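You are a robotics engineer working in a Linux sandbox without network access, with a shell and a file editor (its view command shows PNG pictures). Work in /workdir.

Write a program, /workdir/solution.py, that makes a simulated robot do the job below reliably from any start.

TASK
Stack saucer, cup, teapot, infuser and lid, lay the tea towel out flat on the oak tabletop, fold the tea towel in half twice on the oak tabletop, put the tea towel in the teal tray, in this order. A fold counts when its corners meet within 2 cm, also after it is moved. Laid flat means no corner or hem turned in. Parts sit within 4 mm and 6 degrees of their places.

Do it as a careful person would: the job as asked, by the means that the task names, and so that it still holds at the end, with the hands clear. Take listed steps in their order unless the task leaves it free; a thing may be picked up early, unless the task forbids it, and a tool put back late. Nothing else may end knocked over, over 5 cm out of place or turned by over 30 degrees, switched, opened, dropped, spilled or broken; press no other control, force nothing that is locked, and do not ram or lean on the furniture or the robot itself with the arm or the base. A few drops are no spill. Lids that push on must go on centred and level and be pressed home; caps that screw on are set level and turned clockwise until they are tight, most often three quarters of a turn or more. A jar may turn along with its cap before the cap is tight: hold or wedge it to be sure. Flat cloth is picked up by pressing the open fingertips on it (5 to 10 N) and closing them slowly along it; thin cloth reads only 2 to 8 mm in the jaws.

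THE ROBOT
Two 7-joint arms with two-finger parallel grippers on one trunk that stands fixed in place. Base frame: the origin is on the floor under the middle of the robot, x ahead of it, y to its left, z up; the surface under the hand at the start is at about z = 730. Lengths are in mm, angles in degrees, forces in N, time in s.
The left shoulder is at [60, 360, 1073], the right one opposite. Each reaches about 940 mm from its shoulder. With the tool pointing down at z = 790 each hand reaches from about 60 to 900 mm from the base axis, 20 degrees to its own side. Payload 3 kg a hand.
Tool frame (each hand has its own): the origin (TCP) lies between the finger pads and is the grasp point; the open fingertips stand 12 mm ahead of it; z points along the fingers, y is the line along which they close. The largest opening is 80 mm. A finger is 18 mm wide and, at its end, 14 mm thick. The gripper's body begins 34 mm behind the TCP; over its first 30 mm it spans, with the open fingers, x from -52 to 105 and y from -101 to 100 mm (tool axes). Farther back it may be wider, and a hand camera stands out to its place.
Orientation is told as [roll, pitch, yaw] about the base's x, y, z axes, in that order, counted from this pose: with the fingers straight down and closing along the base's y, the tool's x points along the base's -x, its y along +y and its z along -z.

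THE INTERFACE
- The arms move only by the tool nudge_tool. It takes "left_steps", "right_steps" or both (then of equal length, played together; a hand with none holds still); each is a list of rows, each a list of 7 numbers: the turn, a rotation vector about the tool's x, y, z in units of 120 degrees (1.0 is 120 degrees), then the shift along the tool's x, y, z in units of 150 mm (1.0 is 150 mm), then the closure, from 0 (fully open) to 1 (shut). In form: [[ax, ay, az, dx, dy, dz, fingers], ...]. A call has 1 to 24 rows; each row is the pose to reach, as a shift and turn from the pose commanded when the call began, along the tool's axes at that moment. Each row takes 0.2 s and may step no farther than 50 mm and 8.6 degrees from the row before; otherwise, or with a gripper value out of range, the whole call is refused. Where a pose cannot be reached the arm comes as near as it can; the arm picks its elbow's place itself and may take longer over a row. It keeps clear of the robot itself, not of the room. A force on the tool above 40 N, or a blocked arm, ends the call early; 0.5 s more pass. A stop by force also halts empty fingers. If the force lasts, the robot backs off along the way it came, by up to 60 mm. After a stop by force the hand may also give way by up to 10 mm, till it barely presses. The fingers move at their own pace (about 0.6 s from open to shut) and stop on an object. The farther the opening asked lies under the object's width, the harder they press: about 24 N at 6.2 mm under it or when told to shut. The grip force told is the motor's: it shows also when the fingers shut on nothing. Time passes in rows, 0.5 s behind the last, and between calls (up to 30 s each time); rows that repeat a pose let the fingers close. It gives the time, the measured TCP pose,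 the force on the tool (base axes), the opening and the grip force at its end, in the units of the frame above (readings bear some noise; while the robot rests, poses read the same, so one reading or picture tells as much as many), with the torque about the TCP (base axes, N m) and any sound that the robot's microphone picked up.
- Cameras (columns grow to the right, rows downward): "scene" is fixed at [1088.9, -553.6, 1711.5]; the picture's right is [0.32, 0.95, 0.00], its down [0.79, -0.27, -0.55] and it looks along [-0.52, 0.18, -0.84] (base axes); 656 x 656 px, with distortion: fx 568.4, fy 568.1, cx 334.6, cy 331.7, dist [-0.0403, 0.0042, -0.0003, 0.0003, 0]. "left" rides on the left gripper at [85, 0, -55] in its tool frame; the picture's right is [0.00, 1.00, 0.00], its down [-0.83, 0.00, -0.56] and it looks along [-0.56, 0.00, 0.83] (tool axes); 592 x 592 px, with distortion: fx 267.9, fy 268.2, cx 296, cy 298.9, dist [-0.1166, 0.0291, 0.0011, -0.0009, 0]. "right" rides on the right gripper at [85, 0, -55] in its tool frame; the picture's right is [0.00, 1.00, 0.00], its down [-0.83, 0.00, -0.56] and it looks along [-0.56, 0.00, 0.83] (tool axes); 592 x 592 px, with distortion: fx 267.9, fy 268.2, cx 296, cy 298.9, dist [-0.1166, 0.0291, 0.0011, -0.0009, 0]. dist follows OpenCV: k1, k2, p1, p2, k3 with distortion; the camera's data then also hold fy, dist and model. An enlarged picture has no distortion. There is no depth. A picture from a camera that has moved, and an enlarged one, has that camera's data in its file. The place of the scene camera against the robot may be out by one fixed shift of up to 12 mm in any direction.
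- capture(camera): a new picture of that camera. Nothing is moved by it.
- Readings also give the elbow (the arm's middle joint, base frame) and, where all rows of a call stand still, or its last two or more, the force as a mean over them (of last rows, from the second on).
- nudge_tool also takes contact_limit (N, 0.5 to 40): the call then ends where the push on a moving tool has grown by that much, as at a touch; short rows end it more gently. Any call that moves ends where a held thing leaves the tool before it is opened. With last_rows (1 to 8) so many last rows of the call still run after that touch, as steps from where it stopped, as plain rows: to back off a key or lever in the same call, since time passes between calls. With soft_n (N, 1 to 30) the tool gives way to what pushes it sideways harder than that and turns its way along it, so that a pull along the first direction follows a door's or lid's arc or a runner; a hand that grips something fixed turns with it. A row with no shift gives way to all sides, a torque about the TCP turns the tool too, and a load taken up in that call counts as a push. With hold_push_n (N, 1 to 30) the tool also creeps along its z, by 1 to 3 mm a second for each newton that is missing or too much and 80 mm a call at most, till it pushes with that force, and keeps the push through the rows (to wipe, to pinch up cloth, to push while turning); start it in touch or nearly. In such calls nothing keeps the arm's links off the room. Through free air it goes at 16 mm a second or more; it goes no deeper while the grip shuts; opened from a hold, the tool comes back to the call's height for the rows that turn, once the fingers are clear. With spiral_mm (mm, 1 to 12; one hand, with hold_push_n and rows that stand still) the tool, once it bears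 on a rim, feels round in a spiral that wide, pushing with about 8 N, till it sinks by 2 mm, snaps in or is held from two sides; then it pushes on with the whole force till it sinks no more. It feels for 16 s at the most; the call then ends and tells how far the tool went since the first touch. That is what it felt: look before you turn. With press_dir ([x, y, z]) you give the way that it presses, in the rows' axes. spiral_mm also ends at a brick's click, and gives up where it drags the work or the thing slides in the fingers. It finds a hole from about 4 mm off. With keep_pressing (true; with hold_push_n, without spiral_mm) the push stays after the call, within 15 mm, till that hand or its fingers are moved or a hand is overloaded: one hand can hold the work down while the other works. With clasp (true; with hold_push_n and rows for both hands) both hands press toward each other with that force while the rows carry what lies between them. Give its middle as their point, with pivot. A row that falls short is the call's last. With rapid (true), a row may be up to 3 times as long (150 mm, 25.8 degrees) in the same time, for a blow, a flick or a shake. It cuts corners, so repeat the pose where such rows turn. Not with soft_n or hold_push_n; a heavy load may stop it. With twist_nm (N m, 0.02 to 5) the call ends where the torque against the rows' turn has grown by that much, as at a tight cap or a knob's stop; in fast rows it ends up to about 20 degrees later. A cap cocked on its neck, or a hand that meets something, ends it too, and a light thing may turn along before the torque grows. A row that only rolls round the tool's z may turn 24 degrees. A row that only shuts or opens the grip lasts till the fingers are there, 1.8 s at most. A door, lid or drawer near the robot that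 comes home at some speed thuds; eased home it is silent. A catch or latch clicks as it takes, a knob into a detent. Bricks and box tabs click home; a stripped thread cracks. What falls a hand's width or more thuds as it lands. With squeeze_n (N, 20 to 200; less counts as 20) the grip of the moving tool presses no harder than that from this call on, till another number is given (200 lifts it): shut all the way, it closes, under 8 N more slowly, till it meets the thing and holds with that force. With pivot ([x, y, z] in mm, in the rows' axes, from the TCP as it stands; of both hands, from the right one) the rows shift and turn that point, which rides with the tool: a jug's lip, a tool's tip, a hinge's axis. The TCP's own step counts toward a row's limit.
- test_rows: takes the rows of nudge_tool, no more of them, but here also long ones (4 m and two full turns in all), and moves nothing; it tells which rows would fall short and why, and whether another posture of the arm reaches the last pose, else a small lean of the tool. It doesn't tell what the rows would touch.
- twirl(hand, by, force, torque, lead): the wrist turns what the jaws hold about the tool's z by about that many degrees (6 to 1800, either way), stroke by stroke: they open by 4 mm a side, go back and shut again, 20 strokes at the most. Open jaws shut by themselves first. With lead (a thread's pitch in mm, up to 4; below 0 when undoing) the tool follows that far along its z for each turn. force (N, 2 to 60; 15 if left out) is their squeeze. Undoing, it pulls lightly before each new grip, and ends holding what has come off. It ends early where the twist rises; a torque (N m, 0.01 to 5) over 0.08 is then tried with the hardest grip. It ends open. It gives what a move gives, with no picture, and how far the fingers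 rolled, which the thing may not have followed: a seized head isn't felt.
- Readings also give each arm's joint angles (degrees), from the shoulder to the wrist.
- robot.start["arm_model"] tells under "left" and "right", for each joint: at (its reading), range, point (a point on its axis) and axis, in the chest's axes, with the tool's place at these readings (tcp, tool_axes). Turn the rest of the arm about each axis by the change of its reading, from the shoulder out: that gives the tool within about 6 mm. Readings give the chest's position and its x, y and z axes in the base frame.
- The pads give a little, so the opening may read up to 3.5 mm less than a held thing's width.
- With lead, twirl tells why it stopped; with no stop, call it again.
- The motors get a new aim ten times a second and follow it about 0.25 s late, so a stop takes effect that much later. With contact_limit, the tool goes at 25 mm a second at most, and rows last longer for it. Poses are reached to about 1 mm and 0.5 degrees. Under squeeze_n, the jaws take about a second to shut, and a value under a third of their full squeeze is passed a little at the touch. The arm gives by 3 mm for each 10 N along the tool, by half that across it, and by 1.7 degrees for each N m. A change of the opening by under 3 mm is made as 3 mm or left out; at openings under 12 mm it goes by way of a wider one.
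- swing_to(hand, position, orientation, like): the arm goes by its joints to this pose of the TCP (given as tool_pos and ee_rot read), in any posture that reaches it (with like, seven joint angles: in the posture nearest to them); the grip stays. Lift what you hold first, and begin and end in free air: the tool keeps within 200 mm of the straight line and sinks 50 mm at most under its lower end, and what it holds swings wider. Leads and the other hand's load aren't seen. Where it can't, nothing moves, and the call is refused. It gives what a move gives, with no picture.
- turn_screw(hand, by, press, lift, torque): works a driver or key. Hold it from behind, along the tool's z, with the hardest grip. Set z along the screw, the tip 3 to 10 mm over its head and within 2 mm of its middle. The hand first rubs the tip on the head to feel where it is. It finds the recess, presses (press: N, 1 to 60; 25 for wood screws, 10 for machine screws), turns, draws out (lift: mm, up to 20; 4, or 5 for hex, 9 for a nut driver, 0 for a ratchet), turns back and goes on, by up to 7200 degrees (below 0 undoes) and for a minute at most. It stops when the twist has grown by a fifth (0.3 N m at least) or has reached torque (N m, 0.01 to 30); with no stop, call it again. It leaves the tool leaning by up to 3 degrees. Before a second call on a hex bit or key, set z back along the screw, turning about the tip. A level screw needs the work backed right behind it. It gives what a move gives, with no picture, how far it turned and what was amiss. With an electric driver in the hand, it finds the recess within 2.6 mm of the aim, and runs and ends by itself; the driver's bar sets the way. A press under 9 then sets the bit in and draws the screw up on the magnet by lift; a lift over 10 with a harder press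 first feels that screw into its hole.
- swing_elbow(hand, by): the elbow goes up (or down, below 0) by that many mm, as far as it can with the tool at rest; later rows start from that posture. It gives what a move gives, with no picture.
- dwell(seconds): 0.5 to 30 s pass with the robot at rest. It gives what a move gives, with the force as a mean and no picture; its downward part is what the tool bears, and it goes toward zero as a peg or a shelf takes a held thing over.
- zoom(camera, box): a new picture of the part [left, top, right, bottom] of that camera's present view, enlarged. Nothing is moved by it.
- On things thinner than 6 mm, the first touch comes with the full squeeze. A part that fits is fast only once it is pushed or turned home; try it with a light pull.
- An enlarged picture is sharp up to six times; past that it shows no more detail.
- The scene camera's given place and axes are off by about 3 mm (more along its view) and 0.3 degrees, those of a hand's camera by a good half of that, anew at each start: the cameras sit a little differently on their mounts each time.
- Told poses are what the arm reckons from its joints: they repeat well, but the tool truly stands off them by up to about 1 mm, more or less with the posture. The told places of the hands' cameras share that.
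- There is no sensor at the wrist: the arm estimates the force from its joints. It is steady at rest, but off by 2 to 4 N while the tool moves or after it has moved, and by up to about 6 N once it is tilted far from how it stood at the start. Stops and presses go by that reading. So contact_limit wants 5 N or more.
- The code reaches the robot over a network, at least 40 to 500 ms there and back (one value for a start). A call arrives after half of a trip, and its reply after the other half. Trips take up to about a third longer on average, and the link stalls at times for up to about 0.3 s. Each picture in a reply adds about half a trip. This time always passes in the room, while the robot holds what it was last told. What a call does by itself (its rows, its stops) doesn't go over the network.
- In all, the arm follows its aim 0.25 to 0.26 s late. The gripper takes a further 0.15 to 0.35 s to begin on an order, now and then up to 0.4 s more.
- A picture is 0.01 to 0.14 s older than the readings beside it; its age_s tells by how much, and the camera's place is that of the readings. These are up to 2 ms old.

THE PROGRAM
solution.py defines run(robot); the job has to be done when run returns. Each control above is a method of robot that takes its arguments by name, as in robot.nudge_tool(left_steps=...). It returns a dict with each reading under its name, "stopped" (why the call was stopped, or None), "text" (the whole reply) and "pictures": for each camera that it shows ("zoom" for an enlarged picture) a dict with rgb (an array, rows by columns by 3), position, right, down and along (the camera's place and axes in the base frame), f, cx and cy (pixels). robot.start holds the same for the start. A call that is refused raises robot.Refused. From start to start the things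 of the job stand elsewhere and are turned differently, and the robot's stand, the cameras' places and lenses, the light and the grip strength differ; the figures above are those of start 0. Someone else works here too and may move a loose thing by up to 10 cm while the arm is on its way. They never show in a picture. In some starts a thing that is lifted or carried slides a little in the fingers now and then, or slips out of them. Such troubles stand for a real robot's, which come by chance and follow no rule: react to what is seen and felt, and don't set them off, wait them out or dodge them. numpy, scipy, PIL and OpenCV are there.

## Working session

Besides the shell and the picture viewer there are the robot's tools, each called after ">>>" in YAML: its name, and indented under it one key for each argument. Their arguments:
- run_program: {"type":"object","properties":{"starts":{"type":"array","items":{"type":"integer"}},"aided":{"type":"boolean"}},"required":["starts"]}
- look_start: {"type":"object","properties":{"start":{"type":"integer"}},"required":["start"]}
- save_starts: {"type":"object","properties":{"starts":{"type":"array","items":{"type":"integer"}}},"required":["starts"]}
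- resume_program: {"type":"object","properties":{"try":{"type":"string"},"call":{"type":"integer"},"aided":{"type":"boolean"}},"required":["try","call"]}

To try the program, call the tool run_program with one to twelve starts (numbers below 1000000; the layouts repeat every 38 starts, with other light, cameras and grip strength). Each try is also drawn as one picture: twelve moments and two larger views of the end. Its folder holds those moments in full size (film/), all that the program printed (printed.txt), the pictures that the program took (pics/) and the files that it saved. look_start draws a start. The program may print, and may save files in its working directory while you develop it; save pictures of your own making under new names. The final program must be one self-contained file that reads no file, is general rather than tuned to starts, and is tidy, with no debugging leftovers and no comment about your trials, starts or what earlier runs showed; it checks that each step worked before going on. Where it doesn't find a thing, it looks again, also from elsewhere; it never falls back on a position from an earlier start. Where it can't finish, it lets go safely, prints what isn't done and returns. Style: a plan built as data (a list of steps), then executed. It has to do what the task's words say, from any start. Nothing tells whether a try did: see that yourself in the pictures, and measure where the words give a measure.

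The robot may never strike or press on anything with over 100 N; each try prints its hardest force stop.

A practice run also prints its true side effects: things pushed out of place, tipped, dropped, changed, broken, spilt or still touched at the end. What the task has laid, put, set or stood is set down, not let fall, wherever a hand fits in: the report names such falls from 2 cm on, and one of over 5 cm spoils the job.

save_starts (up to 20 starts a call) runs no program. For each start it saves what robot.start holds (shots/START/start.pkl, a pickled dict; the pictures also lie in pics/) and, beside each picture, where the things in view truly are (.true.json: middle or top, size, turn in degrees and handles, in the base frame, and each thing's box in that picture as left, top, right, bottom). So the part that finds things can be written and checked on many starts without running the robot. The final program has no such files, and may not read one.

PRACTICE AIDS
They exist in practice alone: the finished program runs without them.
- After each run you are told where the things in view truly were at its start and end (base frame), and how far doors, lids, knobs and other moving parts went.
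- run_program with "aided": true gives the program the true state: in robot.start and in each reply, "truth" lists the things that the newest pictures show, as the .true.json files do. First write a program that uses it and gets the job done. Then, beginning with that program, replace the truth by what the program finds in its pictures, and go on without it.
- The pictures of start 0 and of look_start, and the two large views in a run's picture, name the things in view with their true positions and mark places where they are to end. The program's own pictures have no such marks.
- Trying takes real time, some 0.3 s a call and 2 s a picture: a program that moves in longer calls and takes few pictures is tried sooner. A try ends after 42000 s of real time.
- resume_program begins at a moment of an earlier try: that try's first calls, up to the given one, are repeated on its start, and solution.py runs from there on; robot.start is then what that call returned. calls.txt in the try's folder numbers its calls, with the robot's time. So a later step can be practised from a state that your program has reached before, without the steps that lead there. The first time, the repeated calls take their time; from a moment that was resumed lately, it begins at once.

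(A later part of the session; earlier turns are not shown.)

```bash
cd /workdir; cat dev/towel.py
```

```text
# ---------------------------------------------------------------- finding corners in the air

DIAGONAL = 456.0


def beside(tip, toward, back, up, lean):
    return tip - bearing(toward) * back + UP * up, tool_axes(toward, lean)


def approach(hand, tip):
    """The heading along which a hand can best reach up to a point in the air."""
    swing = np.interp(norm((tip - SHOULDER[hand])[:2]), (350.0, 550.0, 650.0, 750.0), (80.0, 60.0, 42.0, 36.0))
    return azimuth(hand, tip) + (swing if hand == "right" else -swing)


def looking_poses(hand, tip):
    side = 1.0 if hand == "right" else -1.0
    return [beside(tip, approach(hand, tip) + side * swing, 215.0, 110.0, 85.0) for swing in (22.0, 0.0, -22.0)]


def reaching_poses(tip, toward):
    """Poses that bring the fingers, pointing upward, round a hanging corner from below."""
    return [beside(tip, toward, *place) for place in ((170.0, -30.0, 120.0), (15.0, -40.0, 125.0), (0.0, 20.0, 125.0))]


def legs_to_look(job, hand, tip):
    first, *rest = looking_poses(hand, tip)
    return [{hand: pose} for pose in job.rig.route(hand, job.rig.aim[hand], first, OPEN) + rest]


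def hang_up(job, holder, twist):
    """Lifts the towel clear of the table, to where the other hand can reach its lower end. Gives that place."""
    taker, options = other(holder), []
    for u, v, h in product(np.arange(-200.0, -39.0, 40.0), np.arange(-100.0, 261.0, 40.0), (300.0, 345.0, 390.0)):
        tip = job.table.at(u, v, h)
        if pointing_for_reach(holder, tip + UP * DIAGONAL)[1]:
            room = min(arm_room(job, taker, *pose) for pose in reaching_poses(tip, approach(taker, tip))[:2])
            distance = norm((tip - SHOULDER[taker])[:2])
            options.append((norm(tip - job.table.at(-100.0, -20.0, 300.0)) / 10.0 + lacking(room, 60.0, 5.0)
                            + lacking(130.0, abs(distance - 570.0), 20.0), tip))
    options.sort(key=lambda option: option[0])
    job.rig.raise_elbows(holder)
    for rank in RANKS[RANKS < len(options)]:
        tip = options[rank][1]
        toward = approach(taker, tip)
        stages = [raised(job, [holder], 300.0), {holder: (tip + UP * DIAGONAL, toward + 180.0 + twist)}]
        reaching = [{taker: pose} for pose in reaching_poses(tip, toward)]
        if job.rig.can(legs_through(job, stages) + legs_to_look(job, taker, tip) + reaching):
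            note('station', holder, rank, options[rank][0], job.table.local(tip))
            convey(job, stages)
            return tip
    raise Stuck("no place was found to hang the towel")


def find_lowest_corner(job, hand, guess):
    """Looks at the hanging towel from three sides, and again if it ends far from the guess or not plainly in a corner."""
    for last in (False, True):
        legs, views = legs_to_look(job, hand, guess), []
        if not job.rig.can(legs):
            break
        for part in (legs[:-2], legs[-2:-1], legs[-1:]):
            job.rig.play(part + [{hand: ()}])
            views.append(job.rig.capture(hand))
            note('look', 'low')
        tip, is_corner = lowest_point(views, guess)
        note('lowest', tip, 'low', is_corner, 'length', norm(tip - job.rig.aim[other(hand)][0]))
        if abs(tip[2] - guess[2]) < 110.0 and (is_corner or last):
            return tip, is_corner
        guess = at_height(guess, np.clip(tip[2] - 30.0, guess[2] + 10.0, guess[2] + 170.0))
    raise Failed("the lower end of the hanging towel was not found")


def levelling_legs(job, taker, tip, toward):
    """Legs that swing two hands from one above the other to side by side, with the tools turning downward."""
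    holder = other(taker)
    top = job.rig.aim[holder][0]
    span, legs = np.clip(norm(top - tip) - 70.0, 250.0, 370.0), []
    for share in (1 / 3, 2 / 3, 1.0):
        line = bearing(toward) * np.sin(share * np.pi / 2) + UP * np.cos(share * np.pi / 2)
        middle = at_height((top + tip) / 2, np.interp(share, (0, 1), ((top + tip)[2] / 2, tip[2] + 120.0)))
        legs.append(poses_of({taker: (middle - line * span / 2, toward), holder: (middle + line * span / 2, toward + 180.0)}))
        if share < 1.0:
            legs[-1][taker] = beside(middle - line * span / 2, toward, 0.0, 0.0, 125.0 * (1.0 - share))
    return legs


def take_lowest_corner(job, holder, twist):
    """Hangs the towel from one hand and takes its lowest corner with the other. Gives how far down that hung."""
    rig, taker = job.rig, other(holder)
    tip, is_corner = find_lowest_corner(job, taker, hang_up(job, holder, twist))
    length = norm(tip - rig.aim[holder][0])
    for swing in (0.0, 12.0, -12.0, 24.0, -24.0):
        toward = approach(taker, tip) + swing
        poses, levelling = reaching_poses(tip, toward), levelling_legs(job, taker, tip, toward)
        if min(arm_room(job, taker, *pose) for pose in poses) > 10.0 and rig.can([{taker: pose} for pose in poses] + levelling):
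            break
    else:
        raise Failed("the hand does not get to the hanging corner")
    rig.move(taker, *poses[:2])
    rig.move(taker, poses[2], (), (None, None, 0.0), step=22.0)
    note('air', swing, rig.width(taker), 'held', rig.capture(taker))
    if not job.holds(taker):
        rig.move(taker, (None, None, OPEN), *poses[1::-1], looking_poses(taker, tip)[1])
        raise Failed("the hanging corner was not gripped")
    if not rig.play(levelling, step=40.0, persist=3) or not all(map(job.holds, HANDS)):
        raise Failed("the towel slipped out of the fingers")
    note('level', 'held')
    job.cornered = job.cornered | {taker} if is_corner else job.cornered - {taker}
    return length


def hand_over(job, keeper):
    """Brings both hands close together high above the table and lets one of them go."""
    rig, hand, path = job.rig, other(keeper), ((0.0, 630.0),)
    span = np.clip(norm(rig.aim["left"][0] - rig.aim["right"][0]) - 10.0, 190.0, 250.0)
    lays = lays_over(job, np.arange(-260.0, -19.0, 40.0), np.arange(-100.0, 121.0, 40.0), np.arange(-150.0, -29.0, 20.0), 1.0)
    here = {hand: p for hand, (p, _) in rig.aim.items()}
    costs = sum(norm(p - here[hand]) for hand, (p, _) in lays.stages(span, path)[0].items()) / 30.0
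    costs += lacking(-job.table.outside(TABLE_HALF, lays.at(0.0, 0.0)), 100.0)
    try:
        lay = best_lay(job, "hand the towel over", lays, costs, span, path)
    except Stuck:
        release(job, [hand], OPEN)
        job.park(hand)
        return
    convey(job, [raised(job, HANDS, LIFT)] + lay.stages(span, path))
    rig.move(hand, (None, None, OPEN))
    p, yaw = lay.stages(510.0, path)[0][hand]
    rig.move(hand, (p, leant_for_reach(hand, p, yaw)))


# ---------------------------------------------------------------- laying the towel out

SHORT_SPAN = 295.0
LIFT = 200.0
FLAT_AT = -73.0
SPREAD = ((405.0, 425.0), (400.0, 392.0), (280.0, 320.0), (125.0, 180.0), (50.0, 108.0), (15.0, 62.0), (0.0, 40.0))


@dataclass
class Trail:
    """How two hands trail the towel on the table: how far apart they are, and their way as distances back and heights.

    hem gives how deep the cloth hangs at distances from the middle between them, and corner where the corner a
    short edge from a hand then lies, from that middle toward the hand and back.
    """
    span: float
    path: tuple
    hem: tuple
    corner: tuple


BY_DIAGONAL = Trail(450.0, ((253.0, 275.0), (245.0, 215.0), (125.0, 150.0), (0.0, 62.0)), ((109.0, 230.0), (222.0, 46.0)), (105.0, 158.0))
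BY_LONG_EDGE = Trail(350.0, ((290.0, 310.0), (282.0, 245.0), (140.0, 165.0), (0.0, 62.0)), ((200.0, 230.0), (262.0, 0.0)), (180.0, 220.0))


def pinching_cost(job, hand, points, spread):
    """A cost for how badly a hand could pinch at points that may turn out so far from these."""
    return (lacking(spare_reach(hand, at_height(points, TABLE_Z + 14.0)), spread - 15.0)
            + lacking(norm((points - SHOULDER[hand])[..., :2]), spread + 420.0, 12.0)
            + lacking(clear_of_trays(job, points), spread + 45.0, 4.0)
            + lacking(-job.table.outside(TABLE_HALF, points), spread + 15.0, 4.0)
            + lacking(clear_of_china(job, points), spread + 70.0, 6.0))


class Lays:
    """Ways for both hands to lay the towel down, moving square to the line between them with the cloth trailing.

    Each has the middle between the hands at its end, the heading from the left hand to the right one, and each
    hand's yaw against that line.
    """

    def __init__(self, *fields):
        self.fields = np.broadcast_arrays(*fields)
        self.x, self.y, self.angle, self.side, *self.grips = self.fields

    def __getitem__(self, index):
        return Lays(*(field[index] for field in self.fields))

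    def at(self, along, back, h=0.0):
        middle = np.stack([self.x, self.y, np.full_like(self.x, TABLE_Z + h)], -1)
        return middle + bearing(self.angle) * along + bearing(self.angle + 90.0 * self.side) * back

    def onward(self):
        return self.angle - 90.0 * self.side

    def stages(self, span, path):
        return [{hand: (self.at(way * span / 2, back, h), self.angle + grip)
                 for hand, way, grip in zip(HANDS, (-1, 1), self.grips)} for back, h in path]


def lays_over(job, us, vs, angles, side):
    u, v, angle = (x.ravel() for x in np.meshgrid(us, vs, angles))
    return Lays(*job.table.at(u, v).T[:2], job.table.angle + angle, side, 0.0, 0.0)


def best_lay(job, what, lays, costs, span, path, twisting=None):
    """Chooses among lays with their costs, and with yaws that twist the cloth little more than is asked by hand."""
    aim = job.rig.aim
    line = heading(aim["right"][0] - aim["left"][0])
    asked = [(twisting or {}).get(hand, 0.0) for hand in HANDS]
    reach = sum(lacking(spare_reach(hand, p), -60.0, 20.0)
                for stage in lays.stages(span, path[::3]) for hand, (p, _) in stage.items())
    best = np.argsort(costs + reach)[:120, None, None]
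    twists = np.meshgrid(*[np.arange(-90.0, 91.0, 30.0)] * 2)
    lays = Lays(*lays[best].fields[:4], *(yaw_of(aim[hand][1]) - line + x + twist for hand, x, twist in zip(HANDS, asked, twists)))
    stages = lays.stages(span, path)
    costs = costs[best] + sum((twist / 20.0) ** 2 for twist in twists) + sum(stage_cost(job, x) for x in stages) / 3
    for hand, x in zip(HANDS, asked):
        roll = wrist_roll(hand, *stages[0][hand]) - wrist_roll(hand, aim[hand][0], yaw_of(aim[hand][1]))
        costs += IMPOSSIBLE * (np.abs(roll - x) > 190.0)
    lift = raised(job, HANDS, LIFT)
    return lays[choose(job, what, costs, lambda index: legs_through(job, [lift] + lays[index].stages(span, path)))]


def hang_taut(job, lay, path, longest):
    """Lifts the towel to the start of a path and pulls it taut. Gives how far apart the hands then are."""
    span = norm(job.rig.aim["left"][0] - job.rig.aim["right"][0])
    convey(job, [raised(job, HANDS, LIFT)] + lay.stages(np.clip(span - 15.0, 190.0, longest - 85.0), path[:1]))
    return stretch(job, longest)


def across_line(pinches, line):
    """Ways to pinch, with a cost where the pleat would not run along a line."""
    return [(cost + 12.0 * np.sin(np.radians(yaw - heading(line))) ** 2, point, yaw) for cost, point, yaw in pinches]


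def take_two(job, pairs, limit=300.0):
    """Pinches the best of some pairs (cost, tip, tip) with both hands. Tells whether they got to one."""
    options = []
    for cost, *tips in pairs:
        for order in (tips, tips[::-1]):
            line = order[1].point - order[0].point
            ways = {hand: across_line(tip.pinches, line) for hand, tip in zip(HANDS, order)}
            turned = lacking(70.0, abs(wrap(heading(line) - job.table.angle + 90.0)), 4.0)
            lifted = crowding(*(arm_balls(hand, tip.point + UP * LIFT, -UP, heading(line)) for hand, tip in zip(HANDS, order)))
            options += [(cost + more + turned + lifted, poses) for more, poses in press_pairs(job, ways, NIP.gap)]
    try:
        poses = reachable(job, [option for option in options if option[0] < limit], NIP.gap)
    except Failed:
        return False
    job.respread += 1
    if not pinch(job, poses, NIP):
        raise Failed("the towel was not gripped by both hands")
    return True


def take_anywhere(job, outline):
    """Pinches the towel with one hand, at best on a square corner far from its middle."""
    ways = [(cost + abs(tip.angle - 90.0) / 6.0 + (240.0 - norm(tip.point - outline.middle)) / 4.0, point, yaw)
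            for tip in outline.tips() for cost, point, yaw in tip.pinches]
    ways += [(110.0, outline.middle, yaw) for yaw in (0.0, 60.0, 120.0)]
    if not pinch(job, reachable(job, [x for hand in HANDS for x in press_poses(job, hand, ways, NIP.gap)], NIP.gap), NIP):
        raise Failed("the towel was not gripped")


def next_corner(lays, trail, keeper, back=None):
    """Where the corner a short edge from the keeper's lies, once the towel has been trailed."""
    return lays.at(trail.corner[0] * (1.0 if keeper == "right" else -1.0), back or trail.corner[1])


def lifting_cost(job, stage):
    """The cost of a stage once the hands have risen from it with the towel."""
    return stage_cost(job, {hand: (at_height(p, TABLE_Z + LIFT), yaw) for hand, (p, yaw) in stage.items()})


def edge_cost(job, keeper, held, yaw, corner, spread):
    """The cost of pinching a corner while the keeper holds the one next to it, and of lifting both."""
    hand, line = other(keeper), heading(held - corner)
    stages = [{hand: (at_height(corner, TABLE_Z + 14.0), line + half_turn), keeper: (held, yaw)} for half_turn in (0.0, 180.0)]
    return pinching_cost(job, hand, corner, spread) + np.min([stage_cost(job, x) + lifting_cost(job, x) for x in stages], 0) / 2


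def plan_trailing(job, trail, trusted):
    """The hand that had best keep its corner, preferably a trusted one, and the ways with their costs to trail the towel.

    Which flap comes out on top changes with the keeper and with the way of trailing, so a choice that has failed is
    not made again at once.
    """
    grid = np.meshgrid(np.arange(-220.0, 161.0, 20.0), np.arange(-180.0, 141.0, 20.0), np.arange(-135.0, -44.0, 15.0), (1.0, -1.0))
    u, v, angle, side = (x.ravel() for x in grid)
    every = Lays(*job.table.at(u, v).T[:2], job.table.angle + angle, side, 0.0, 180.0)
    plans = []
    for keeper in HANDS:
        touchdown = next_corner(every, trail, keeper, trail.path[1][0] + 15.0)
        costs = lacking(np.minimum(-job.table.outside(TABLE_HALF, touchdown), clear_of_trays(job, touchdown)), 50.0, 4.0)
        costs += np.abs(angle + 90.0) / 10.0 + 60.0 * (keeper not in trusted)
        costs += 70.0 * (trail is BY_DIAGONAL and winding(keeper, side) == job.winding)
        for (back, h), along in product(trail.path, np.linspace(-230.0, 230.0, 9)):
            hem = every.at(along, back, h - min(h, np.interp(abs(along), *trail.hem)))
            costs += lacking(clear_of_china(job, hem), 45.0, 5.0)
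        best = np.argsort(costs + pinching_cost(job, other(keeper), next_corner(every, trail, keeper), 40.0))[:900]
< truncated lines 295-342 >
...stage[keeper], corners, 20.0) + norm(places - p) / 8.0 + drawn / 5.0
    costs += lacking(norm(away), edge - 55.0) + lacking(norm(places - p), 70.0, 5.0)
    index = choose(job, "make room at the towel's corner", costs, lambda index: legs_through(job, [candidate(index, costs.shape, stage)]))
    convey(job, [candidate(index, costs.shape, stage)], step=25.0)
    return corners[index]


def free_corners(job, held, places):
    """The corners that lie free near places, given by the lengths of their edges to a held one: (cost, edge, tip)."""
    tips, found = Outline([job.look(np.mean(list(places.values()), 0), 370.0)], job.table).tips(), []
    note('tips', [job.table.local(x) for x in places.values()], [(job.table.local(tip.point)[:2].astype(int), int(tip.angle), int(min(tip.free, 999))) for tip in tips], 'towel')
    for (edge, place), tip in product(places.items(), tips):
        off = norm(tip.point - place)
        if edge - 130.0 < norm(tip.point - held) < edge + 5.0 and off < 110.0 and abs(tip.angle - 95.0) < 28.0 and tip.free > 57.0:
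            found.append((off / 5.0 + abs(tip.angle - 95.0) + lacking(tip.free, 85.0, 2.5) + (edge - TOWEL[1]) / 2.5, edge, tip))
    return sorted(found, key=lambda option: option[0])


def take_next_corner(job, keeper, places):
    """Lets the other hand go and pinches with it a corner next to the keeper's. Gives the length of that edge."""
    hand, grip, cramped = other(keeper), NIP, False
    for _ in range(4):
        lean_away(job, keeper, places[min(places)])
        release(job, [hand] if job.rig.gap[hand] < OPEN else [])
        held = at_height(job.rig.aim[keeper][0], TABLE_Z)
        corners, options = free_corners(job, held, places), []
        if not corners:
            raise Failed("the towel's next corner did not show")
        for doubt, edge, tip in corners:
            ways = across_line(tip.pinches, tip.point - held) * bool(clear_of_trays(job, tip.point) > 0.0)
            for cost, poses in press_poses(job, hand, ways, grip.gap):
                cost += lifting_cost(job, stage_of({keeper: job.rig.aim[keeper], **poses})) / 2
                options += [(cost + doubt, poses)] * bool(cramped or cost < 110.0)
        try:
            poses = reachable(job, options, grip.gap)
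        except Failed:
            _, edge, tip = corners[0]
            places, cramped = {edge: make_room(job, keeper, tip.point, edge)}, True
            continue
        _, edge, tip = min(corners, key=lambda corner: norm(corner[2].point - poses[hand][0]))
        if pinch(job, poses, grip):
            return edge
        places, grip = {edge: tip.point}, WIDE_NIP
    raise Failed("the towel's next corner was not gripped")


def lane(job):
    """The line between the trays, as a place along the table's v, that the towel is best laid along and folded on."""
    vs = np.arange(-120.0, 120.0, 4.0)
    lines = job.table.at(np.linspace(-270.0, 120.0, 14), vs[:, None])
    room = clear_of_trays(job, lines).min(1)
    costs = lacking(room, TOWEL[1] / 2 + 45.0, 20.0) + lacking(room, TOWEL[1] / 2 + 10.0, 1.0)
    costs += creasing_cost(job, job.table.at(FLAT_AT, vs), np.full_like(vs, job.table.angle + 90.0), TOWEL[1]) / 4.0
    return vs[np.argmin(costs)]


def spread(job, keeper=None):
    """Draws the towel by the two held corners onto the table, and lets them drop just past its near edge.

    If it does not come out in its full width, a corner that was taken in the air may be twisted: it is turned.
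    """
    middle = lane(job)
    lays = lays_over(job, np.arange(-342.0, -279.0, 12.0), middle + np.arange(-48.0, 25.0, 12.0), -90.0, 1.0)
    u, v, _ = job.table.local(lays.at(0.0, 0.0)).T
    costs = np.abs(u + 318.0) / 2.0 + np.abs(v - middle) / 2.0
    costs += lacking(clear_of_trays(job, job.table.at(-100.0, v)), TOWEL[1] / 2 + 10.0, 3.0)
    for twist in (0.0, -150.0, 300.0) if keeper else (0.0,):
        lay = best_lay(job, "spread the towel", lays, costs, 235.0, SPREAD, {keeper: twist * job.winding})
        span = hang_taut(job, lay, SPREAD, SHORT_SPAN + 10.0)
        if span > SHORT_SPAN:
            raise Failed("the hands did not have a short edge of the towel")
        note('edge', 'held', keeper, twist * job.winding, [int(wrap(g)) for g in lay.grips])
        convey(job, lay.stages(span - 6.0, SPREAD), step=30.0)
        job.towel = lay.at(0.0, 200.0)
        width = scene_width(job, Frame(lay.at(0.0, 275.0), job.table.angle))
        note('share', width, 'towel')
        if width > TOWEL[1] - 35.0:
            break
        convey(job, lay.stages(span - 6.0, SPREAD[2::-1]))
        if width < 60.0:
            break
    if width <= TOWEL[1] - 35.0:
        raise Failed("the towel did not open on the table")
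    job.winding = 0.0
    apart = lay.stages(span + 60.0, ((-8.0, 48.0),))
    clear = all(job.clearance(*pose, 50.0, job.posts()) > 15.0 for pose in poses_of(apart[0]).values())
    release(job, HANDS, 50.0, apart * clear)


def slide(job, ways, shift, turned=0.0):
    """Presses on the cloth in one of some ways (a cost, the middle, the yaw) and slides it, turning as well."""
    posts, options = job.posts(), []
    for hand in HANDS:
        for cost, poses in press_poses(job, hand, ways, OPEN):
            p, axes = poses[hand]
            final = turn(UP, turned) @ axes
            if abs(wrist_roll(hand, p + shift, yaw_of(final)) - wrist_roll(hand, p, yaw_of(axes)) - turned) < 120.0:
                options.append((cost + pressing_cost(job, hand, p + shift, final, OPEN, posts), poses))
    poses = reachable(job, options, OPEN)
    (hand, (_, axes)), = poses.items()
    press(job, poses, OPEN, 6.5)
    job.rig.move(hand, (job.rig.aim[hand][0] + shift, turn(UP, turned) @ axes), (), step=13.0, swing=7.0,
                 hold_push_n=6.5, press_dir=[float(x) for x in -axes[2]])
    release(job, [hand], OPEN)


def draw_onto_table(job):
    """Draws the towel by its far end until the near end has come up over the table's edge."""
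    outline = see_towel(job)
    note('laid', outline, 'towel')
    u, v, _ = job.table.local(outline.rim).T
    if u.max() < -170.0:
        raise Failed("too little of the towel lay on the table")
    middles = [np.mean([v[band].min(), v[band].max()]) if band.any() else 0.0
               for band in (np.abs(u - u.max() + 60.0) < 30.0, np.abs(u + 240.0) < 20.0)]
    end = np.median(u[(u > u.max() - 90.0) & (np.abs(v - middles[0]) < 60.0) | (u == u.max())])
    skew = np.clip(np.degrees(np.arctan2(middles[0] - middles[1], max(end + 180.0, 150.0))), -10.0, 10.0)
    point = job.table.at(end - 20.0, middles[0])
    goal = job.table.at(FLAT_AT + TOWEL[0] / 2 - 20.0, np.clip(lane(job), middles[0] - 25.0, middles[0] + 25.0))
    note('draw', skew, job.table.local(point), job.table.local(goal))
    slide(job, [(0.0, point, job.table.angle + skew)], goal - point, -skew)
    job.towel = goal - job.table.u * 180.0


def set_down_cloth(job):
    """Opens the hands, after laying whatever cloth they hold on the free part of the table."""
    holders = sorted((hand for hand in HANDS if job.holds(hand)), key=lambda hand: spare_reach(hand, job.table.at(-100.0, 0.0, 50.0)))
    release(job, [hand for hand in HANDS if hand not in holders[-1:] and job.rig.gap[hand] < OPEN], OPEN)
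    for hand in holders[-1:]:
        with suppress(Stuck):
            job.park(other(hand))
        ends = job.table.grid(200.0, 120.0, 20.0)[:, :, None]
        yaws = yaw_of(job.rig.aim[hand][1]) + np.array([0.0, -60.0, 60.0])
        stages = [{hand: (ends + job.table.u * u + UP * h, yaws)} for u, h in ((160.0, 470.0), (150.0, 330.0), (0.0, 35.0))]
        costs = sum(stage_cost(job, stage) for stage in stages) + norm(ends - job.table.at(-150.0, -20.0)) / 5.0
        costs += lacking(clear_of_china(job, ends), 130.0) + lacking(-job.table.outside(TABLE_HALF, ends), 80.0)
        lift = raised(job, [hand], 300.0)

        def legs_of(index):
            return legs_through(job, [lift] + [candidate(index, costs.shape, stage) for stage in stages])

        with suppress(Failed):
            job.rig.play(legs_of(choose(job, "set the towel down", costs, legs_of)), step=35.0, persist=4)
        job.towel = at_height(job.rig.aim[hand][0], TABLE_Z) + job.table.u * 80.0
        release(job, [hand], OPEN)


def short_edges(outline):
    """Pairs of square corners, with costs, that lie a short edge apart on a towel that is mostly open."""
    pairs = []
    for a, b in combinations(outline.tips(), 2):
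        flaws = abs(norm(a.point - b.point) - TOWEL[1]), abs(a.angle - 90.0), abs(b.angle - 90.0)
        depth = abs(np.cross(unit(a.point - b.point), outline.middle - a.point)[2])
        if outline.area > 0.65 * TOWEL.prod() and flaws[0] < 40.0 and max(flaws[1:]) < 22.0 and depth > 145.0:
            pairs.append((sum(flaws) / 2.0, a, b))
    return pairs


def leave_diagonal(job, keeper, lays, costs):
    """From both hands on a diagonal, gets to a short edge, by way of a long one if the other corner lies covered.

    Gives the hand that still has a corner which was taken in the air, if any.
    """
    lay = lay_trailing(job, BY_DIAGONAL, keeper, lays, costs)
    job.winding = winding(keeper, lay.side)
    places = {edge: next_corner(lay, BY_DIAGONAL, hand) for edge, hand in zip(TOWEL, (other(keeper), keeper))}
    if take_next_corner(job, keeper, places) == TOWEL[1]:
        return keeper
    second, lays, costs = plan_trailing(job, BY_LONG_EDGE, {other(keeper)})
    lay = lay_trailing(job, BY_LONG_EDGE, second, lays, costs)
    take_next_corner(job, second, {TOWEL[1]: next_corner(lay, BY_LONG_EDGE, second)})
    return keeper if second == keeper else None


def take_short_edge(job):
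    """From the towel in one hand or both, gets to both holding the ends of a short edge. Gives what leave_diagonal gives."""
    holder = max((hand for hand in HANDS if job.holds(hand)), key=lambda hand: hand in job.cornered)
    for count in range(4):
        taker = other(holder)
        if job.holds(taker):
            hand_over(job, holder)
        else:
            release(job, [taker] if job.rig.gap[taker] < OPEN else [], OPEN)
            job.park(taker)
        if job.rig.twisted(taker):
            job.park(taker)
        length, holder = take_lowest_corner(job, holder, (-70.0, 0.0, 70.0)[job.rounds % 3]), taker
        if length > 410.0 - 10.0 * count:
            keeper, lays, costs = plan_trailing(job, BY_DIAGONAL, job.cornered)
            if keeper in job.cornered or count:
                return leave_diagonal(job, keeper, lays, costs)
    raise Failed("the towel did not hang open")


def far_edge(job, outline):
    """The same for the far end of a towel that is nearly flat. Spread by that end, it is turned over."""
    frame, size = outline.box(job.table.angle)
    tips = []
    for side in (-1.0, 1.0):
        point = outline.rim[np.argmin(norm(outline.rim - frame.at(size[0] / 2, side * size[1] / 2)))]
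        middle = point - frame.u * 30.0 - frame.v * side * 14.0
        tips.append(Tip(point, 90.0, [(abs(skew) / 3.0, middle, frame.angle + 90.0 + skew) for skew in np.arange(-40.0, 41.0, 20.0)]))
    nearly_flat = outline.area > 0.8 * TOWEL.prod() and size[0] > size[1] and norm(tips[0].point - tips[1].point) > 215.0
    return [(0.0, *tips)] * bool(nearly_flat)


def take_far_edge(job):
    """Pinches the far corners of a towel that is nearly flat, after sliding it nearer if they are out of reach."""
    pairs, (frame, _) = far_edge(job, job.outline), job.outline.box(job.table.angle)
    u, v, _ = job.table.local(frame.centre)
    if not pairs or u < FLAT_AT - 40.0:
        return take_two(job, pairs)
    if take_two(job, pairs, 90.0):
        return True
    job.towel = job.table.at(FLAT_AT - 65.0, np.clip(0.0, v - 25.0, v + 25.0))
    slide(job, [(x / 5.0, frame.at(x - 100.0, 0.0), frame.angle) for x in (0.0, 50.0, 100.0)], job.towel - frame.centre)
    job.outline = see_towel(job)
    return take_two(job, far_edge(job, job.outline))


def open_out(job):
    """One round of getting a short edge into the hands and spreading the towel by it."""
    job.rounds, keeper = job.rounds + 1, None
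    if len(job.free_hands()) < 2:
        keeper = take_short_edge(job)
    elif not (job.respread < 2 and take_far_edge(job) or job.respread == 0 and take_two(job, short_edges(job.outline))):
        job.respread = 0
        take_anywhere(job, job.outline)
        keeper = take_short_edge(job)
    spread(job, keeper)
    draw_onto_table(job)


def stroke_out(job, corner, inward, depth):
    """Strokes a corner that is turned up so far outward with shut fingers, and presses it down."""
    start, stroke = corner + inward * (2.0 * depth + 35.0), -inward * (depth + 35.0)
    posts, ways = job.posts(), [(0.0, start, heading(inward) + yaw) for yaw in (0.0, 90.0)]
    poses = reachable(job, [(cost + pressing_cost(job, hand, poses[hand][0] + stroke, poses[hand][1], 0.0, posts), poses)
                            for hand in HANDS for cost, poses in press_poses(job, hand, ways, 0.0)], 0.0)
    (hand, (p, _)), = poses.items()
    touch_down(job, poses, 0.0)
    job.rig.move(hand, (p + UP * 3.5,), (p + UP * 3.5 + stroke,), step=10.0)
    bear(job, poses, 9.0)
    release(job, [hand], 0.0)


def lies_flat(job, strokes=2):
    """Looks from right above and tells whether the towel lies flat on the tabletop, after stroking out small flaws at corners."""
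    job.outline = see_towel(job, closely=True)
    frame, size = job.outline.box(job.table.angle)
    (corners, deepest), blunt = job.outline.dents(frame, size), job.outline.bluntness(frame, size)
    note('flat', job.table.local(frame.centre), frame.angle - job.table.angle, size, corners, deepest, blunt, 'towel')
    on_top = job.table.outside(TABLE_HALF, job.outline.rim).max() < 6.0 and clear_of_trays(job, job.outline.rim).min() > -6.0
    if not on_top or np.any(size < TOWEL - 6.0) or corners.max() > 40.0:
        return False
    flaws = np.flatnonzero((blunt > 12.0) | (corners > 18.0))
    if not (strokes and len(flaws)):
        return not len(flaws) and deepest < 13.0
    for i in flaws:
        signs = np.array(list(product((-1.0, 1.0), repeat=2))[i])
        with suppress(Stuck):
            stroke_out(job, frame.at(*signs * size / 2), unit(frame.centre - frame.at(*signs)), corners[i] + 3.0); miss(job, 'stroked')
    return lies_flat(job, strokes - 1)


def lay_flat(job):
    """Opens the towel out once, from however it lies or hangs, and checks it."""
    stuck = sum(isinstance(failure, Stuck) for failure in job.failures[-2:]) == 2
    if stuck or len(job.failures) > 3 or job.crease is not None:
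        job.crease = None
        set_down_cloth(job)
    if len(job.free_hands()) == 2:
        job.failures.clear()
        release(job, [hand for hand in HANDS if job.rig.gap[hand] < OPEN], OPEN)
        job.outline = job.outline or see_towel(job)
    open_out(job)
    if not lies_flat(job):
        raise Failed("a corner or hem of the towel is turned in")
```

```bash
cd /workdir; ls runs | tail -60 | tr '\n' ' '; echo; cat dev/e50.py | cut -c1-260; cat dev/e53.py | sed -n 20,75p | cut -c1-260
```

```text
068_start4 068_start43 068_start8 069_start570 069_start571 069_start572 069_start573 069_start574 069_start575 069_start577 069_start578 069_start579 069_start582 069_start596 069_start602 070_start577 071_start577 072_start608 072_start609 072_start610 072_start611 072_start612 072_start613 072_start615 072_start617 072_start620 072_start623 072_start634 072_start640 073_start620 074_start620 075_start620 076_start620 077_start620 078_start620 079_start620 080_start620 081_start620 082_start620 083_start620 084_start620 085_start620 086_start649 086_start652 086_start653 086_start655 086_start658 086_start661 086_start662 086_start665 086_start667 086_start670 086_start674 086_start681 087_start620 088_start652 089_start652 090_start652 091_start652 092_start620 

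RNG = np.random.default_rng(START + 7)
CAP[:] = [42, 52]
MODES = dict(a=(76, 18, 10), b=(76, 0, 0), c=(70, 9, 3), d=(46, 0, 0), e=(62, 0, 0))
TOP = [0]
def geo(job):
    t = truth(job.rig, 'tea towel'); C = np.array(t['own_corners'], float)
    v = unit(at_height(C[1] + C[2] - C[0] - C[3], 0.0)); u = np.cross(v, UP); u *= np.sign(u @ (np.array(t['centre']) - C.mean(0)))
    return C, u, v
def trials(job, count=6):
    rig = job.rig
    if CYCLE[0] % 2: return
    bring_within_reach(job, 60.0)
    C, u, v = geo(job); order = [0, 1, 3, 2] if C[:2, 2].sum() > C[2:, 2].sum() else [3, 2, 0, 1]; TOP[0] = order[0]
    for n in range(count):
        if time.time() - WALL > 50 * 60: return
        rig.call('capture', camera='scene'); C, u, v = geo(job); mid = at_height(C.mean(0), TABLE_Z)
        def state(what):
            L = (np.array(truth(rig, 'tea towel')['own_corners'], float)[order] - mid)
            return '%s O%4d%4d I%4d%4d' % (what, *np.round(L @ v))
        U = (C[order] - mid) @ u; V = (C[order] - mid) @ v
        if min(V[1] - V[0], V[3] - V[2]) < 252 or np.ptp(U) > 25 or max(abs(V[0] - V[2]), abs(V[1] - V[3])) > 22: note('TRIAL spoiled', state('pre'), U); return
        mode = list(MODES)[RNG.integers(len(MODES))]; gap, narrow, rise = map(float, MODES[mode])
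        inset, push, bias = [15.0, 24.0, 33.0, 44.0][RNG.integers(4)], [5.0, 9.0, 15.0][RNG.integers(3)], RNG.uniform(-5, 5)
        point = mid + u * (max(U[:2].mean(), U[2:].mean()) + inset) + v * bias
        options = [(cost + 40.0 * (poses[hand][1][:, 0] @ u > 0), poses) for hand in HANDS for cost, poses in press_poses(job, hand, [(0.0, point, heading(u))], 76.0)]
        poses = reachable(job, options, 76.0); (hand, (p0, axes)), = poses.items(); s = [state('pre')]
        w = lambda: ' w%.1f/%d' % (rig.width(hand), rig.reading[hand + '_finger_force'])
        touch_down(job, poses, gap); bear(job, [hand], push, max(narrow, 0.01)); s.append(state('gath') + w())
        if narrow:
            rig.settle(hand); p = rig.aim[hand][0] + UP * rise
            rig.play([{hand: (p + UP * 0.4 * np.clip(rig.force(hand)[2], 0, push),), 'rows': 2}]); rig.settle(hand)
            rig.play([{hand: (p,)}, {hand: (None, None, 0.0), 'rows': 3}, {hand: ()}], persist=2)
        else:
            rig.gap[hand] = 0.0; rig.settle(hand)
        s.append(state('shut') + w())
        rig.play([{hand: (p0 + UP * (rise + 52.0),), 'rows': 5}, {hand: (), 'rows': 2}], persist=2); s.append(state('lift') + w())
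        rig.zoom(hand, rig.pose(hand)[0] + axes[:, 2] * 4.0 + axes[:, 0] * 10.0, 34.0)
        log('   > TRIAL', n, mode, 'in %d push %d bias %.1f lean %d du %.0f' % (inset, push, bias, np.degrees(np.arccos(-axes[2, 2] * 0.99999)), U[:2].mean() - U[2:].mean()), '#%d' % NCALL[0], ' | '.join(s))
        rig.play([{hand: (p0 + UP * 8.0,)}], step=15.0, persist=2); rig.play([{hand: (None, None, 18.0)}])
        bear(job, [hand], 6.0, 80.0); release(job, [hand], OPEN)
        flatten(job)
    job.towel = at_height(np.array(truth(rig, 'tea towel')['centre'], float), TABLE_Z)
def flatten(job):
    rig = job.rig; C, u, v = geo(job)
    V = (C - C.mean(0)) @ v; sides = [at_height(C[i].mean(0), TABLE_Z) for i in ([0, 3], [1, 2])]
    ends = [sides[0] + v * (16.0 + np.ptp(V[[0, 3]]) / 2) + u * 45.0, sides[1] - v * (16.0 + np.ptp(V[[1, 2]]) / 2) + u * 45.0]
    O, I = ([0, 1], [3, 2]) if TOP[0] == 0 else ([3, 2], [0, 1]); spanO, spanI = V[O[1]] - V[O[0]], V[I[1]] - V[I[0]]
    lack = 275.0 - spanO; slip = -1 if V[O[0]] - V[I[0]] > V[I[1]] - V[O[1]] else 1; first = max(275.0 - max(spanO, spanI), 0.0) / 2
    ways = [[(abs(yaw) / 10.0, e, heading(v) + yaw) for yaw in (0.0, 30.0, -30.0)] for e in ends]
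    options = [x for order in (ways, ways[::-1]) for x in press_pairs(job, dict(zip(HANDS, order)), 0.0)]
    try: poses = reachable(job, [x for x in options if x[0] < 400], 0.0)
    except Stuck:
        note('one hand')
        for e, side in zip(ends, (-1, 1)): slide(job, [(0.0, e - v * side * 4.0, heading(v))], v * side * (lack / 2 + 35.0)); ends[1] = at_height(geo(job)[0][[1, 2]].mean(0), TABLE_Z) - v * 18.0 + u * 45.0
        return
    touch_down(job, poses, 0.0); bear(job, poses, 6.0)
    for hand, (p, axes) in sorted(poses.items(), key=lambda x: slip * (x[1][0] @ v)):
        side = np.sign((p - C.mean(0)) @ v)
        rig.move(hand, (rig.aim[hand][0] + v * side * (lack - first if side == slip else first),), (), (), step=12.0, hold_push_n=5.0 if side == slip else 13.0, press_dir=[float(x) for x in -axes[2]])
    release(job, HANDS, 20.0)
def last_fold(job):
    global SECOND_FOLD
    job.towel = at_height(np.array(truth(job.rig, 'tea towel')['centre'], float), TABLE_Z); job.crease = heading(geo(job)[1]); job.outline = see_towel(job, closely=True)
    SECOND_FOLD = replace(SECOND_FOLD, pinching=pinch_pressed, insets=(32.0, 19.0), path=fold_path(110.0, 85.0), tilt=40.0)
    fold_again(job)
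def pinch_pressed(job, poses):
    touch_down(job, poses, 62.0); bear(job, poses, 9.0, 0.01); job.rig.gap.update(left=0.0, right=0.0); job.rig.settle(*HANDS)
def safely(action):
    def step(job):
        try: action(job)
        except Exception as failure: note('FAILED', 'trials', failure); crash(failure); release(job, HANDS, OPEN)
    return step
STUDY_VIEWS[:] = [('edge', (-1, 0)), ('diag', (-1, 0.8))]
def counted(job):
    try: last_fold(job)
    finally: CYCLE[0] += 1
PLAN[:] = [PLAN[0], PLAN[5], replace(PLAN[6], tries=99), replace(PLAN[7], tries=99), Step('trials', safely(trials), 99), Step('fold 2', counted, 99, back=3)]
def again(job, index, tries):
    if index == len(PLAN): tries[:] = [0] * len(PLAN); return 2
    return index
_whole = run
def run(robot):
    if robot.start['time_s'] < 5: return _whole(robot)
    try:
        job = Job(robot); JOB.append(job); setup(job); rig = job.rig
        rig.gap = dict(left=54.0, right=54.0); robot.start['pictures'].update({h: rig.call('capture', camera=h)['pictures'][h] for h in HANDS})
        job.crease = heading(geo(job)[1]); job.towel = at_height(np.array(truth(rig, 'tea towel')['centre'], float), TABLE_Z)
        job.outline = see_towel(job)
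        trials(job, 2); log(geo(job)[0])
    except Exception:
        import traceback; log(traceback.format_exc())
    L = Frame(C.mean(0), angle).local(C[seq]); side = np.sign((C.mean(0) - np.array(truth(job.rig, 'tea towel')['centre'])) @ bearing(angle + 90.0))
    log('   > PACKET', what, 'out', r1(-L[:, 0]), 'hemward', r1(L[:, 1] * side), 'z', r1(L[:, 2]), 'spread', int(max(norm(a - b) for a in C for b in C)))
def first_fold(job):
    way = Fold(None, (INSET, INSET), fold_path(194.0, 55.0), TOWEL / (2, 1) + 4.0, 35.0); grip = Grip(9.0, 50.0, 18.0, 3.1, (3.1,))
    def outlook(middles, creases):
        return np.minimum(creasing_cost(job, middles, creases, PACKET[0]), 80.0) + 10.0 * bearing(creases) @ job.table.u + 10.0
    job.crease = job.table.angle + 90.0
    bring_within_reach(job, 160.0)
    frame, size = job.outline.box(job.crease)
    places = (size[0] / 2 - np.array(way.insets)) * (-1.0, 1.0)
    ends = [frame.at(u, job.outline.edges_across(frame, u * 0.8).mean()) for u in places]
    poses = reachable(job, line_options(job, ends), grip.gap); job.go(above(poses, grip.gap))
    for tilt in (way.tilt, 28.0, 12.0):
        with suppress(Stuck):
            lay = plan_fold(job, way, outlook, tilt); break
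    back = bearing(heading(poses["right"][0] - poses["left"][0]) + 90.0 * lay.side)
    poses = {h: (p + back * PAR['shift'], a) for h, (p, a) in poses.items()}
    if not pinch(job, poses, grip): raise Failed('thin')
    job.crease = float(lay.onward()); lay_fold(job, poses, lay, tilt, way); job.towel = lay.at(0.0, way.size[0] / 2 - 20.0)
    job.outline = see_towel(job, closely=True); miss(job, 'fold1'); note('size', job.outline.box(job.crease)[1], 'tilt', tilt)
    C = np.array(truth(job.rig, 'tea towel')['own_corners'], float); _, u, v = geo(job)
    ORDER[:] = [0, 1, 3, 2] if C[:2, 2].sum() > C[2:, 2].sum() else [3, 2, 0, 1]; layers(job, 'fold1')
def peek(job, way): pass
def trial(job, n, gap, push, inset, lean, bias=0.0):
    rig = job.rig
    rig.call('capture', camera='scene'); C, u, v = geo(job); mid = at_height(C.mean(0), TABLE_Z)
    def state(what):
        L = (np.array(truth(rig, 'tea towel')['own_corners'], float)[ORDER] - mid)
        return '%s O%4d%4d I%4d%4d' % (what, *np.round(L @ v))
    U = (C[ORDER] - mid) @ u; V = (C[ORDER] - mid) @ v
    if min(V[1] - V[0], V[3] - V[2]) < 258 or np.ptp(U) > 20 or max(abs(V[0] - V[2]), abs(V[1] - V[3])) > 9: note('TRIAL spoiled', state('pre'), U); return False
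    point = mid + u * (max(U[:2].mean(), U[2:].mean()) + inset) + v * bias
    options = [(cost + 20.0 * (poses[hand][1][:, 0] @ u > 0) + 8.0 * abs(np.degrees(np.arcsin(poses[hand][1][:, 2] @ u)) - lean), poses) for hand in HANDS for cost, poses in press_poses(job, hand, [(0.0, point, heading(u))], gap)]
    poses = reachable(job, options, gap); (hand, (p0, axes)), = poses.items(); s = [state('pre')]
    w = lambda: ' w%.1f/%d' % (rig.width(hand), rig.reading[hand + '_finger_force'])
    touch_down(job, poses, gap); bear(job, [hand], push, 0.01); s.append(state('gath') + w())
    rig.gap[hand] = 0.0; rig.settle(hand); s.append(state('shut') + w())
    if rig.width(hand) > 2.9:
        rig.play([{hand: (p0 + UP * 45.0,), 'rows': 5}, {hand: (), 'rows': 2}], persist=2)
    s.append(state('lift') + w())
    rig.zoom(hand, rig.pose(hand)[0] + axes[:, 2] * 4.0 + axes[:, 0] * 10.0, 34.0)
    log('   > TRIAL', n, 'g', 'in %d push %d bias %.1f lean %d du %.0f' % (gap * 100 + inset, push, bias, np.degrees(np.arcsin(axes[:, 2] @ u)) + 0.01, U[:2].mean() - U[2:].mean()), '#%d' % NCALL[0], ' | '.join(s))
    if rig.aim[hand][0][2] > p0[2] + 10: rig.play([{hand: (p0 + UP * 5.0,)}], step=15.0, persist=2)
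    rig.play([{hand: (None, None, 12.0)}])
    bear(job, [hand], 9.0, gap + 24.0); release(job, [hand], gap + 24.0)
    return True
def run(robot):
    try:
        job = Job(robot); JOB.append(job); setup(job); rig = job.rig; params()
        robot.start['pictures'].update({h: rig.call('capture', camera=h)['pictures'][h] for h in HANDS})
        C = np.array(truth(rig, 'tea towel')['own_corners'], float)
        ORDER[:] = [0, 1, 3, 2] if C[:2, 2].sum() > C[2:, 2].sum() else [3, 2, 0, 1]
        for n, t in enumerate(PAR['trials']):
            if not trial(job, n, *t): break
    except Exception:
        import traceback; log(traceback.format_exc())
```

```bash
cd /workdir; sed -n '/^class Rig/,$p' dev/core.py
```

```text
class Rig:
    """The robot, driven by absolute poses in the base frame."""

    def __init__(self, robot):
        self.robot = robot
        self.reading = robot.start
        self.aim = {hand: self.pose(hand) for hand in HANDS}
        self.gap = {hand: self.width(hand) if self.width(hand) > 10 else 0.0 for hand in HANDS}
        self.cast = {}

    def call(self, control, **arguments):
        reply = getattr(self.robot, control)(**arguments)
        if "left_tool_pos" in reply:
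            self.reading = reply
        return reply

    def pose(self, hand):
        rotation = Rotation.from_euler("xyz", self.reading[hand + "_ee_rot"], degrees=True)
        return np.array(self.reading[hand + "_tool_pos"], float), rotation.as_matrix() @ TOOL_DOWN

    def width(self, hand):
        return float(self.reading[hand + "_width"])

    def force(self, hand):
        return np.array(self.reading.get(hand + "_mean force", self.reading[hand + "_wrist_force"]), float)

    def view(self, camera, picture):
        view = View(picture, self.width(camera) if camera in HANDS else None)
        view.tones -= self.cast.get(camera, 0.0)
        return view

    def capture(self, camera):
        return self.view(camera, self.call("capture", camera=camera)["pictures"][camera])

    def zoom(self, hand, point, radius):
        """An enlarged picture of the hand's camera that shows so many mm round a point."""
        p, axes = self.pose(hand)
        lens = View(self.robot.start["pictures"][hand])
        local = CAMERA_AXES @ (axes.T @ (point - p) - CAMERA_AT)
        half = float(np.clip(lens.focal[0] * radius * norm(local) / local[2] ** 2, 50, 290))
        middle = np.clip(lens.distort(local[:2] / local[2]) * lens.focal + lens.centre, half, lens.rgb.shape[0] - half)
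        box = [int(x) for x in (*(middle - half), *(middle + half))]
        return self.view(hand, self.call("zoom", camera=hand, box=box)["pictures"]["zoom"])

    def samples(self, legs, step, swing):
        """Cuts legs ({hand: (position, axes, gap)}, None = as before) into rows that the arms may take."""
        hands = [hand for hand in HANDS if any(hand in leg for leg in legs)]
        now = {hand: (*self.aim[hand], self.gap[hand]) for hand in hands}
        rows = []
        for leg in legs:
            goal = {}
            for hand in hands:
                wanted = tuple(leg.get(hand, ())) + (None,) * 3
                goal[hand] = tuple(old if new is None else new for old, new in zip(now[hand], wanted))
            count = leg.get("rows", 1)
            for hand in hands:
                count = max(count, norm(goal[hand][0] - now[hand][0]) / step,
                            angle_between(now[hand][1], goal[hand][1]) / swing)
            count = int(np.ceil(count - 0.01))
            for share in np.arange(1, count + 1) / max(count, 1):
                row = {}
                for hand in hands:
                    (p, axes, gap), (q, goal_axes, goal_gap) = now[hand], goal[hand]
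                    spin = Rotation.from_matrix(axes.T @ goal_axes).as_rotvec()
                    row[hand] = (p + (q - p) * share, axes @ Rotation.from_rotvec(spin * share).as_matrix(),
                                 gap + (goal_gap - gap) * share)
                rows.append(row)
            now = goal
        return rows

    def steps(self, hand, rows):
        """A hand's rows as the robot takes them, with turns that go on past half a round."""
        (origin, base), spin, steps = self.aim[hand], np.zeros(3), []
        for p, axes, gap in (row[hand] for row in rows):
            short = Rotation.from_matrix(base.T @ axes).as_rotvec(degrees=True)
            spin = min(short, short - 360.0 * unit(short), key=lambda option: norm(option - spin))
            closure = np.clip(round(1 - gap / OPEN, 6), 0, 1)
            steps.append([float(v) for v in (*spin / 120.0, *base.T @ (p - origin) / 150.0, closure)])
        return steps

    def near(self, row, slack):
        """Whether the hands stand within so many mm of a row's poses, and a third as many degrees."""
        return all(norm(self.pose(hand)[0] - p) < slack and angle_between(self.pose(hand)[1], axes) < slack / 3.0
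                   for hand, (p, axes, _) in row.items())

    def play(self, legs, step=48.0, swing=8.4, persist=0, slack=15.0, **options):
        """Runs the legs and tells whether the hands got to their end.

        A call ends early where soft cloth shifts in the fingers as if it were lost, or where a row falls a little
        short; persist goes on so many times.
        """
        rows = self.samples(legs, step, swing)
        while rows:
            part, rows = rows[:21], rows[21:]
            reply = self.call("nudge_tool", **{hand + "_steps": self.steps(hand, part) for hand in part[0]}, **options)
            lost = re.search(r"row (\d+).*left the tool", reply["stopped"] or "")
            short = re.search(r"as far as the arm can: row (\d+)", reply["text"])
            exact = self.near(part[-1], 15.0) and not (reply["stopped"] or short or "hold_push_n" in options)
            for hand, (p, axes, gap) in part[-1].items():
                self.aim[hand], self.gap[hand] = (p, axes) if exact else self.pose(hand), gap
            if reply["stopped"] or not self.near(part[-1], slack):
                done = min(int((lost or short or (0, 1))[1]), len(part))
                if not (persist and (lost or short and not reply["stopped"] and self.near(part[done - 1], 30.0))):
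                    return False
                rows, persist = self.samples(part[done - bool(lost):] + rows, step, swing), persist - 1
        return True

    def shortfall(self, legs):
        """How badly the arms would miss these legs: the mm by which one row falls short, thrice unless it is the last."""
        gaps = [arm_gap(*(posed_balls(hand, *row.get(hand, self.aim[hand])[:2]) for hand in HANDS))
                for row in [{}] + self.samples(legs, 60.0, 30.0)]
        if min(gaps) < min(-5.0, gaps[0] - 3.0):
            return np.inf
        rows = self.samples(legs, 1500.0, 200.0)[:24]
        reply = self.call("test_rows", **{hand + "_steps": self.steps(hand, rows) for hand in rows[0]})
        misses = [re.match(r"row (\d+) .*?short by ([\d.]+)", str(reply[key])) for key in reply if "would fall short" in key]
        return sum((float(miss[2]) + 1.0) * (1 if int(miss[1]) == len(rows) else 3) if miss else np.inf for miss in misses)

    def can(self, legs):
        return self.shortfall(legs) == 0

    def swing(self, hand, p, axes, posture):
        """Goes by the joints to a pose in free air, in the posture nearest to the given one, if there is a way."""
        orientation = Rotation.from_matrix(axes @ TOOL_DOWN).as_euler("xyz", degrees=True)
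        try:
            self.call("swing_to", hand=hand, position=p.tolist(), orientation=orientation.tolist(), like=posture)
        except self.robot.Refused:
            return
        self.aim[hand] = self.pose(hand)

    def twisted(self, hand):
        """Whether the upper arm has turned about itself, or would as it passes the vertical, and so wound up the shoulder."""
        _, forward, roll = self.reading[hand + "_joint angles"][:3]
        return abs(roll) > 60.0 or (forward < 0.0 and abs(roll - EASY_POSTURE[2]) > 20.0)

    def unflip(self, hand):
        """Turns a wrist back that has flipped over, rising as it does so."""
        joints, (p, axes) = list(self.reading[hand + "_joint angles"]), self.aim[hand]
        if abs(joints[4]) > 110.0 and joints[5] < 0.0:
            joints[4:6], p = (0.0, 60.0), at_height(p, max(p[2], TABLE_Z + 330.0))
            self.swing(hand, p, leant_for_reach(hand, p, yaw_of(axes)), joints)

    def raise_elbows(self, *hands):
        """Brings elbows that have drifted sideways back up, where the plans expect them."""
        for hand in hands:
            if norm(self.reading[hand + "_elbow"] - posed_balls(hand, *self.aim[hand])[ELBOW]) > 45.0:
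                self.call("swing_elbow", hand=hand, by=120.0)

    def settle(self, *hands):
        """Lets the hands come to rest and counts further steps from where they truly are."""
        self.play([{hand: () for hand in hands}])
        for hand in hands:
            self.aim[hand] = self.pose(hand)

    def route(self, hand, start, goal, gap=None, parts=4):
        """Poses from start to goal that keep off the shoulder and turn the wrist the way its joint allows."""
        ends = [(norm(p[:2] - SHOULDER[hand][:2]), azimuth(hand, p), p[2], wrist_roll(hand, p, yaw_of(axes)),
                 *axes[:, 2]) for p, axes in (start, goal)]
        poses = []
        for radius, angle, z, roll, *pointing in np.linspace(*np.array(ends), parts + 1)[1:-1]:
            p = at_height(SHOULDER[hand] + bearing(angle) * radius, z)
            yaw = roll - wrist_roll(hand, p, 0.0)
            axes = tipped(-unit(pointing)) @ tool_axes(yaw)
            poses.append((p, axes if spare_reach(hand, p, axes[:, 2]) > 4.0 else leant_for_reach(hand, p, yaw), gap))
        return poses + [(*goal, gap)]

    def move(self, hand, *poses, **options):
        return self.play([{hand: pose} for pose in poses], **options)
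```

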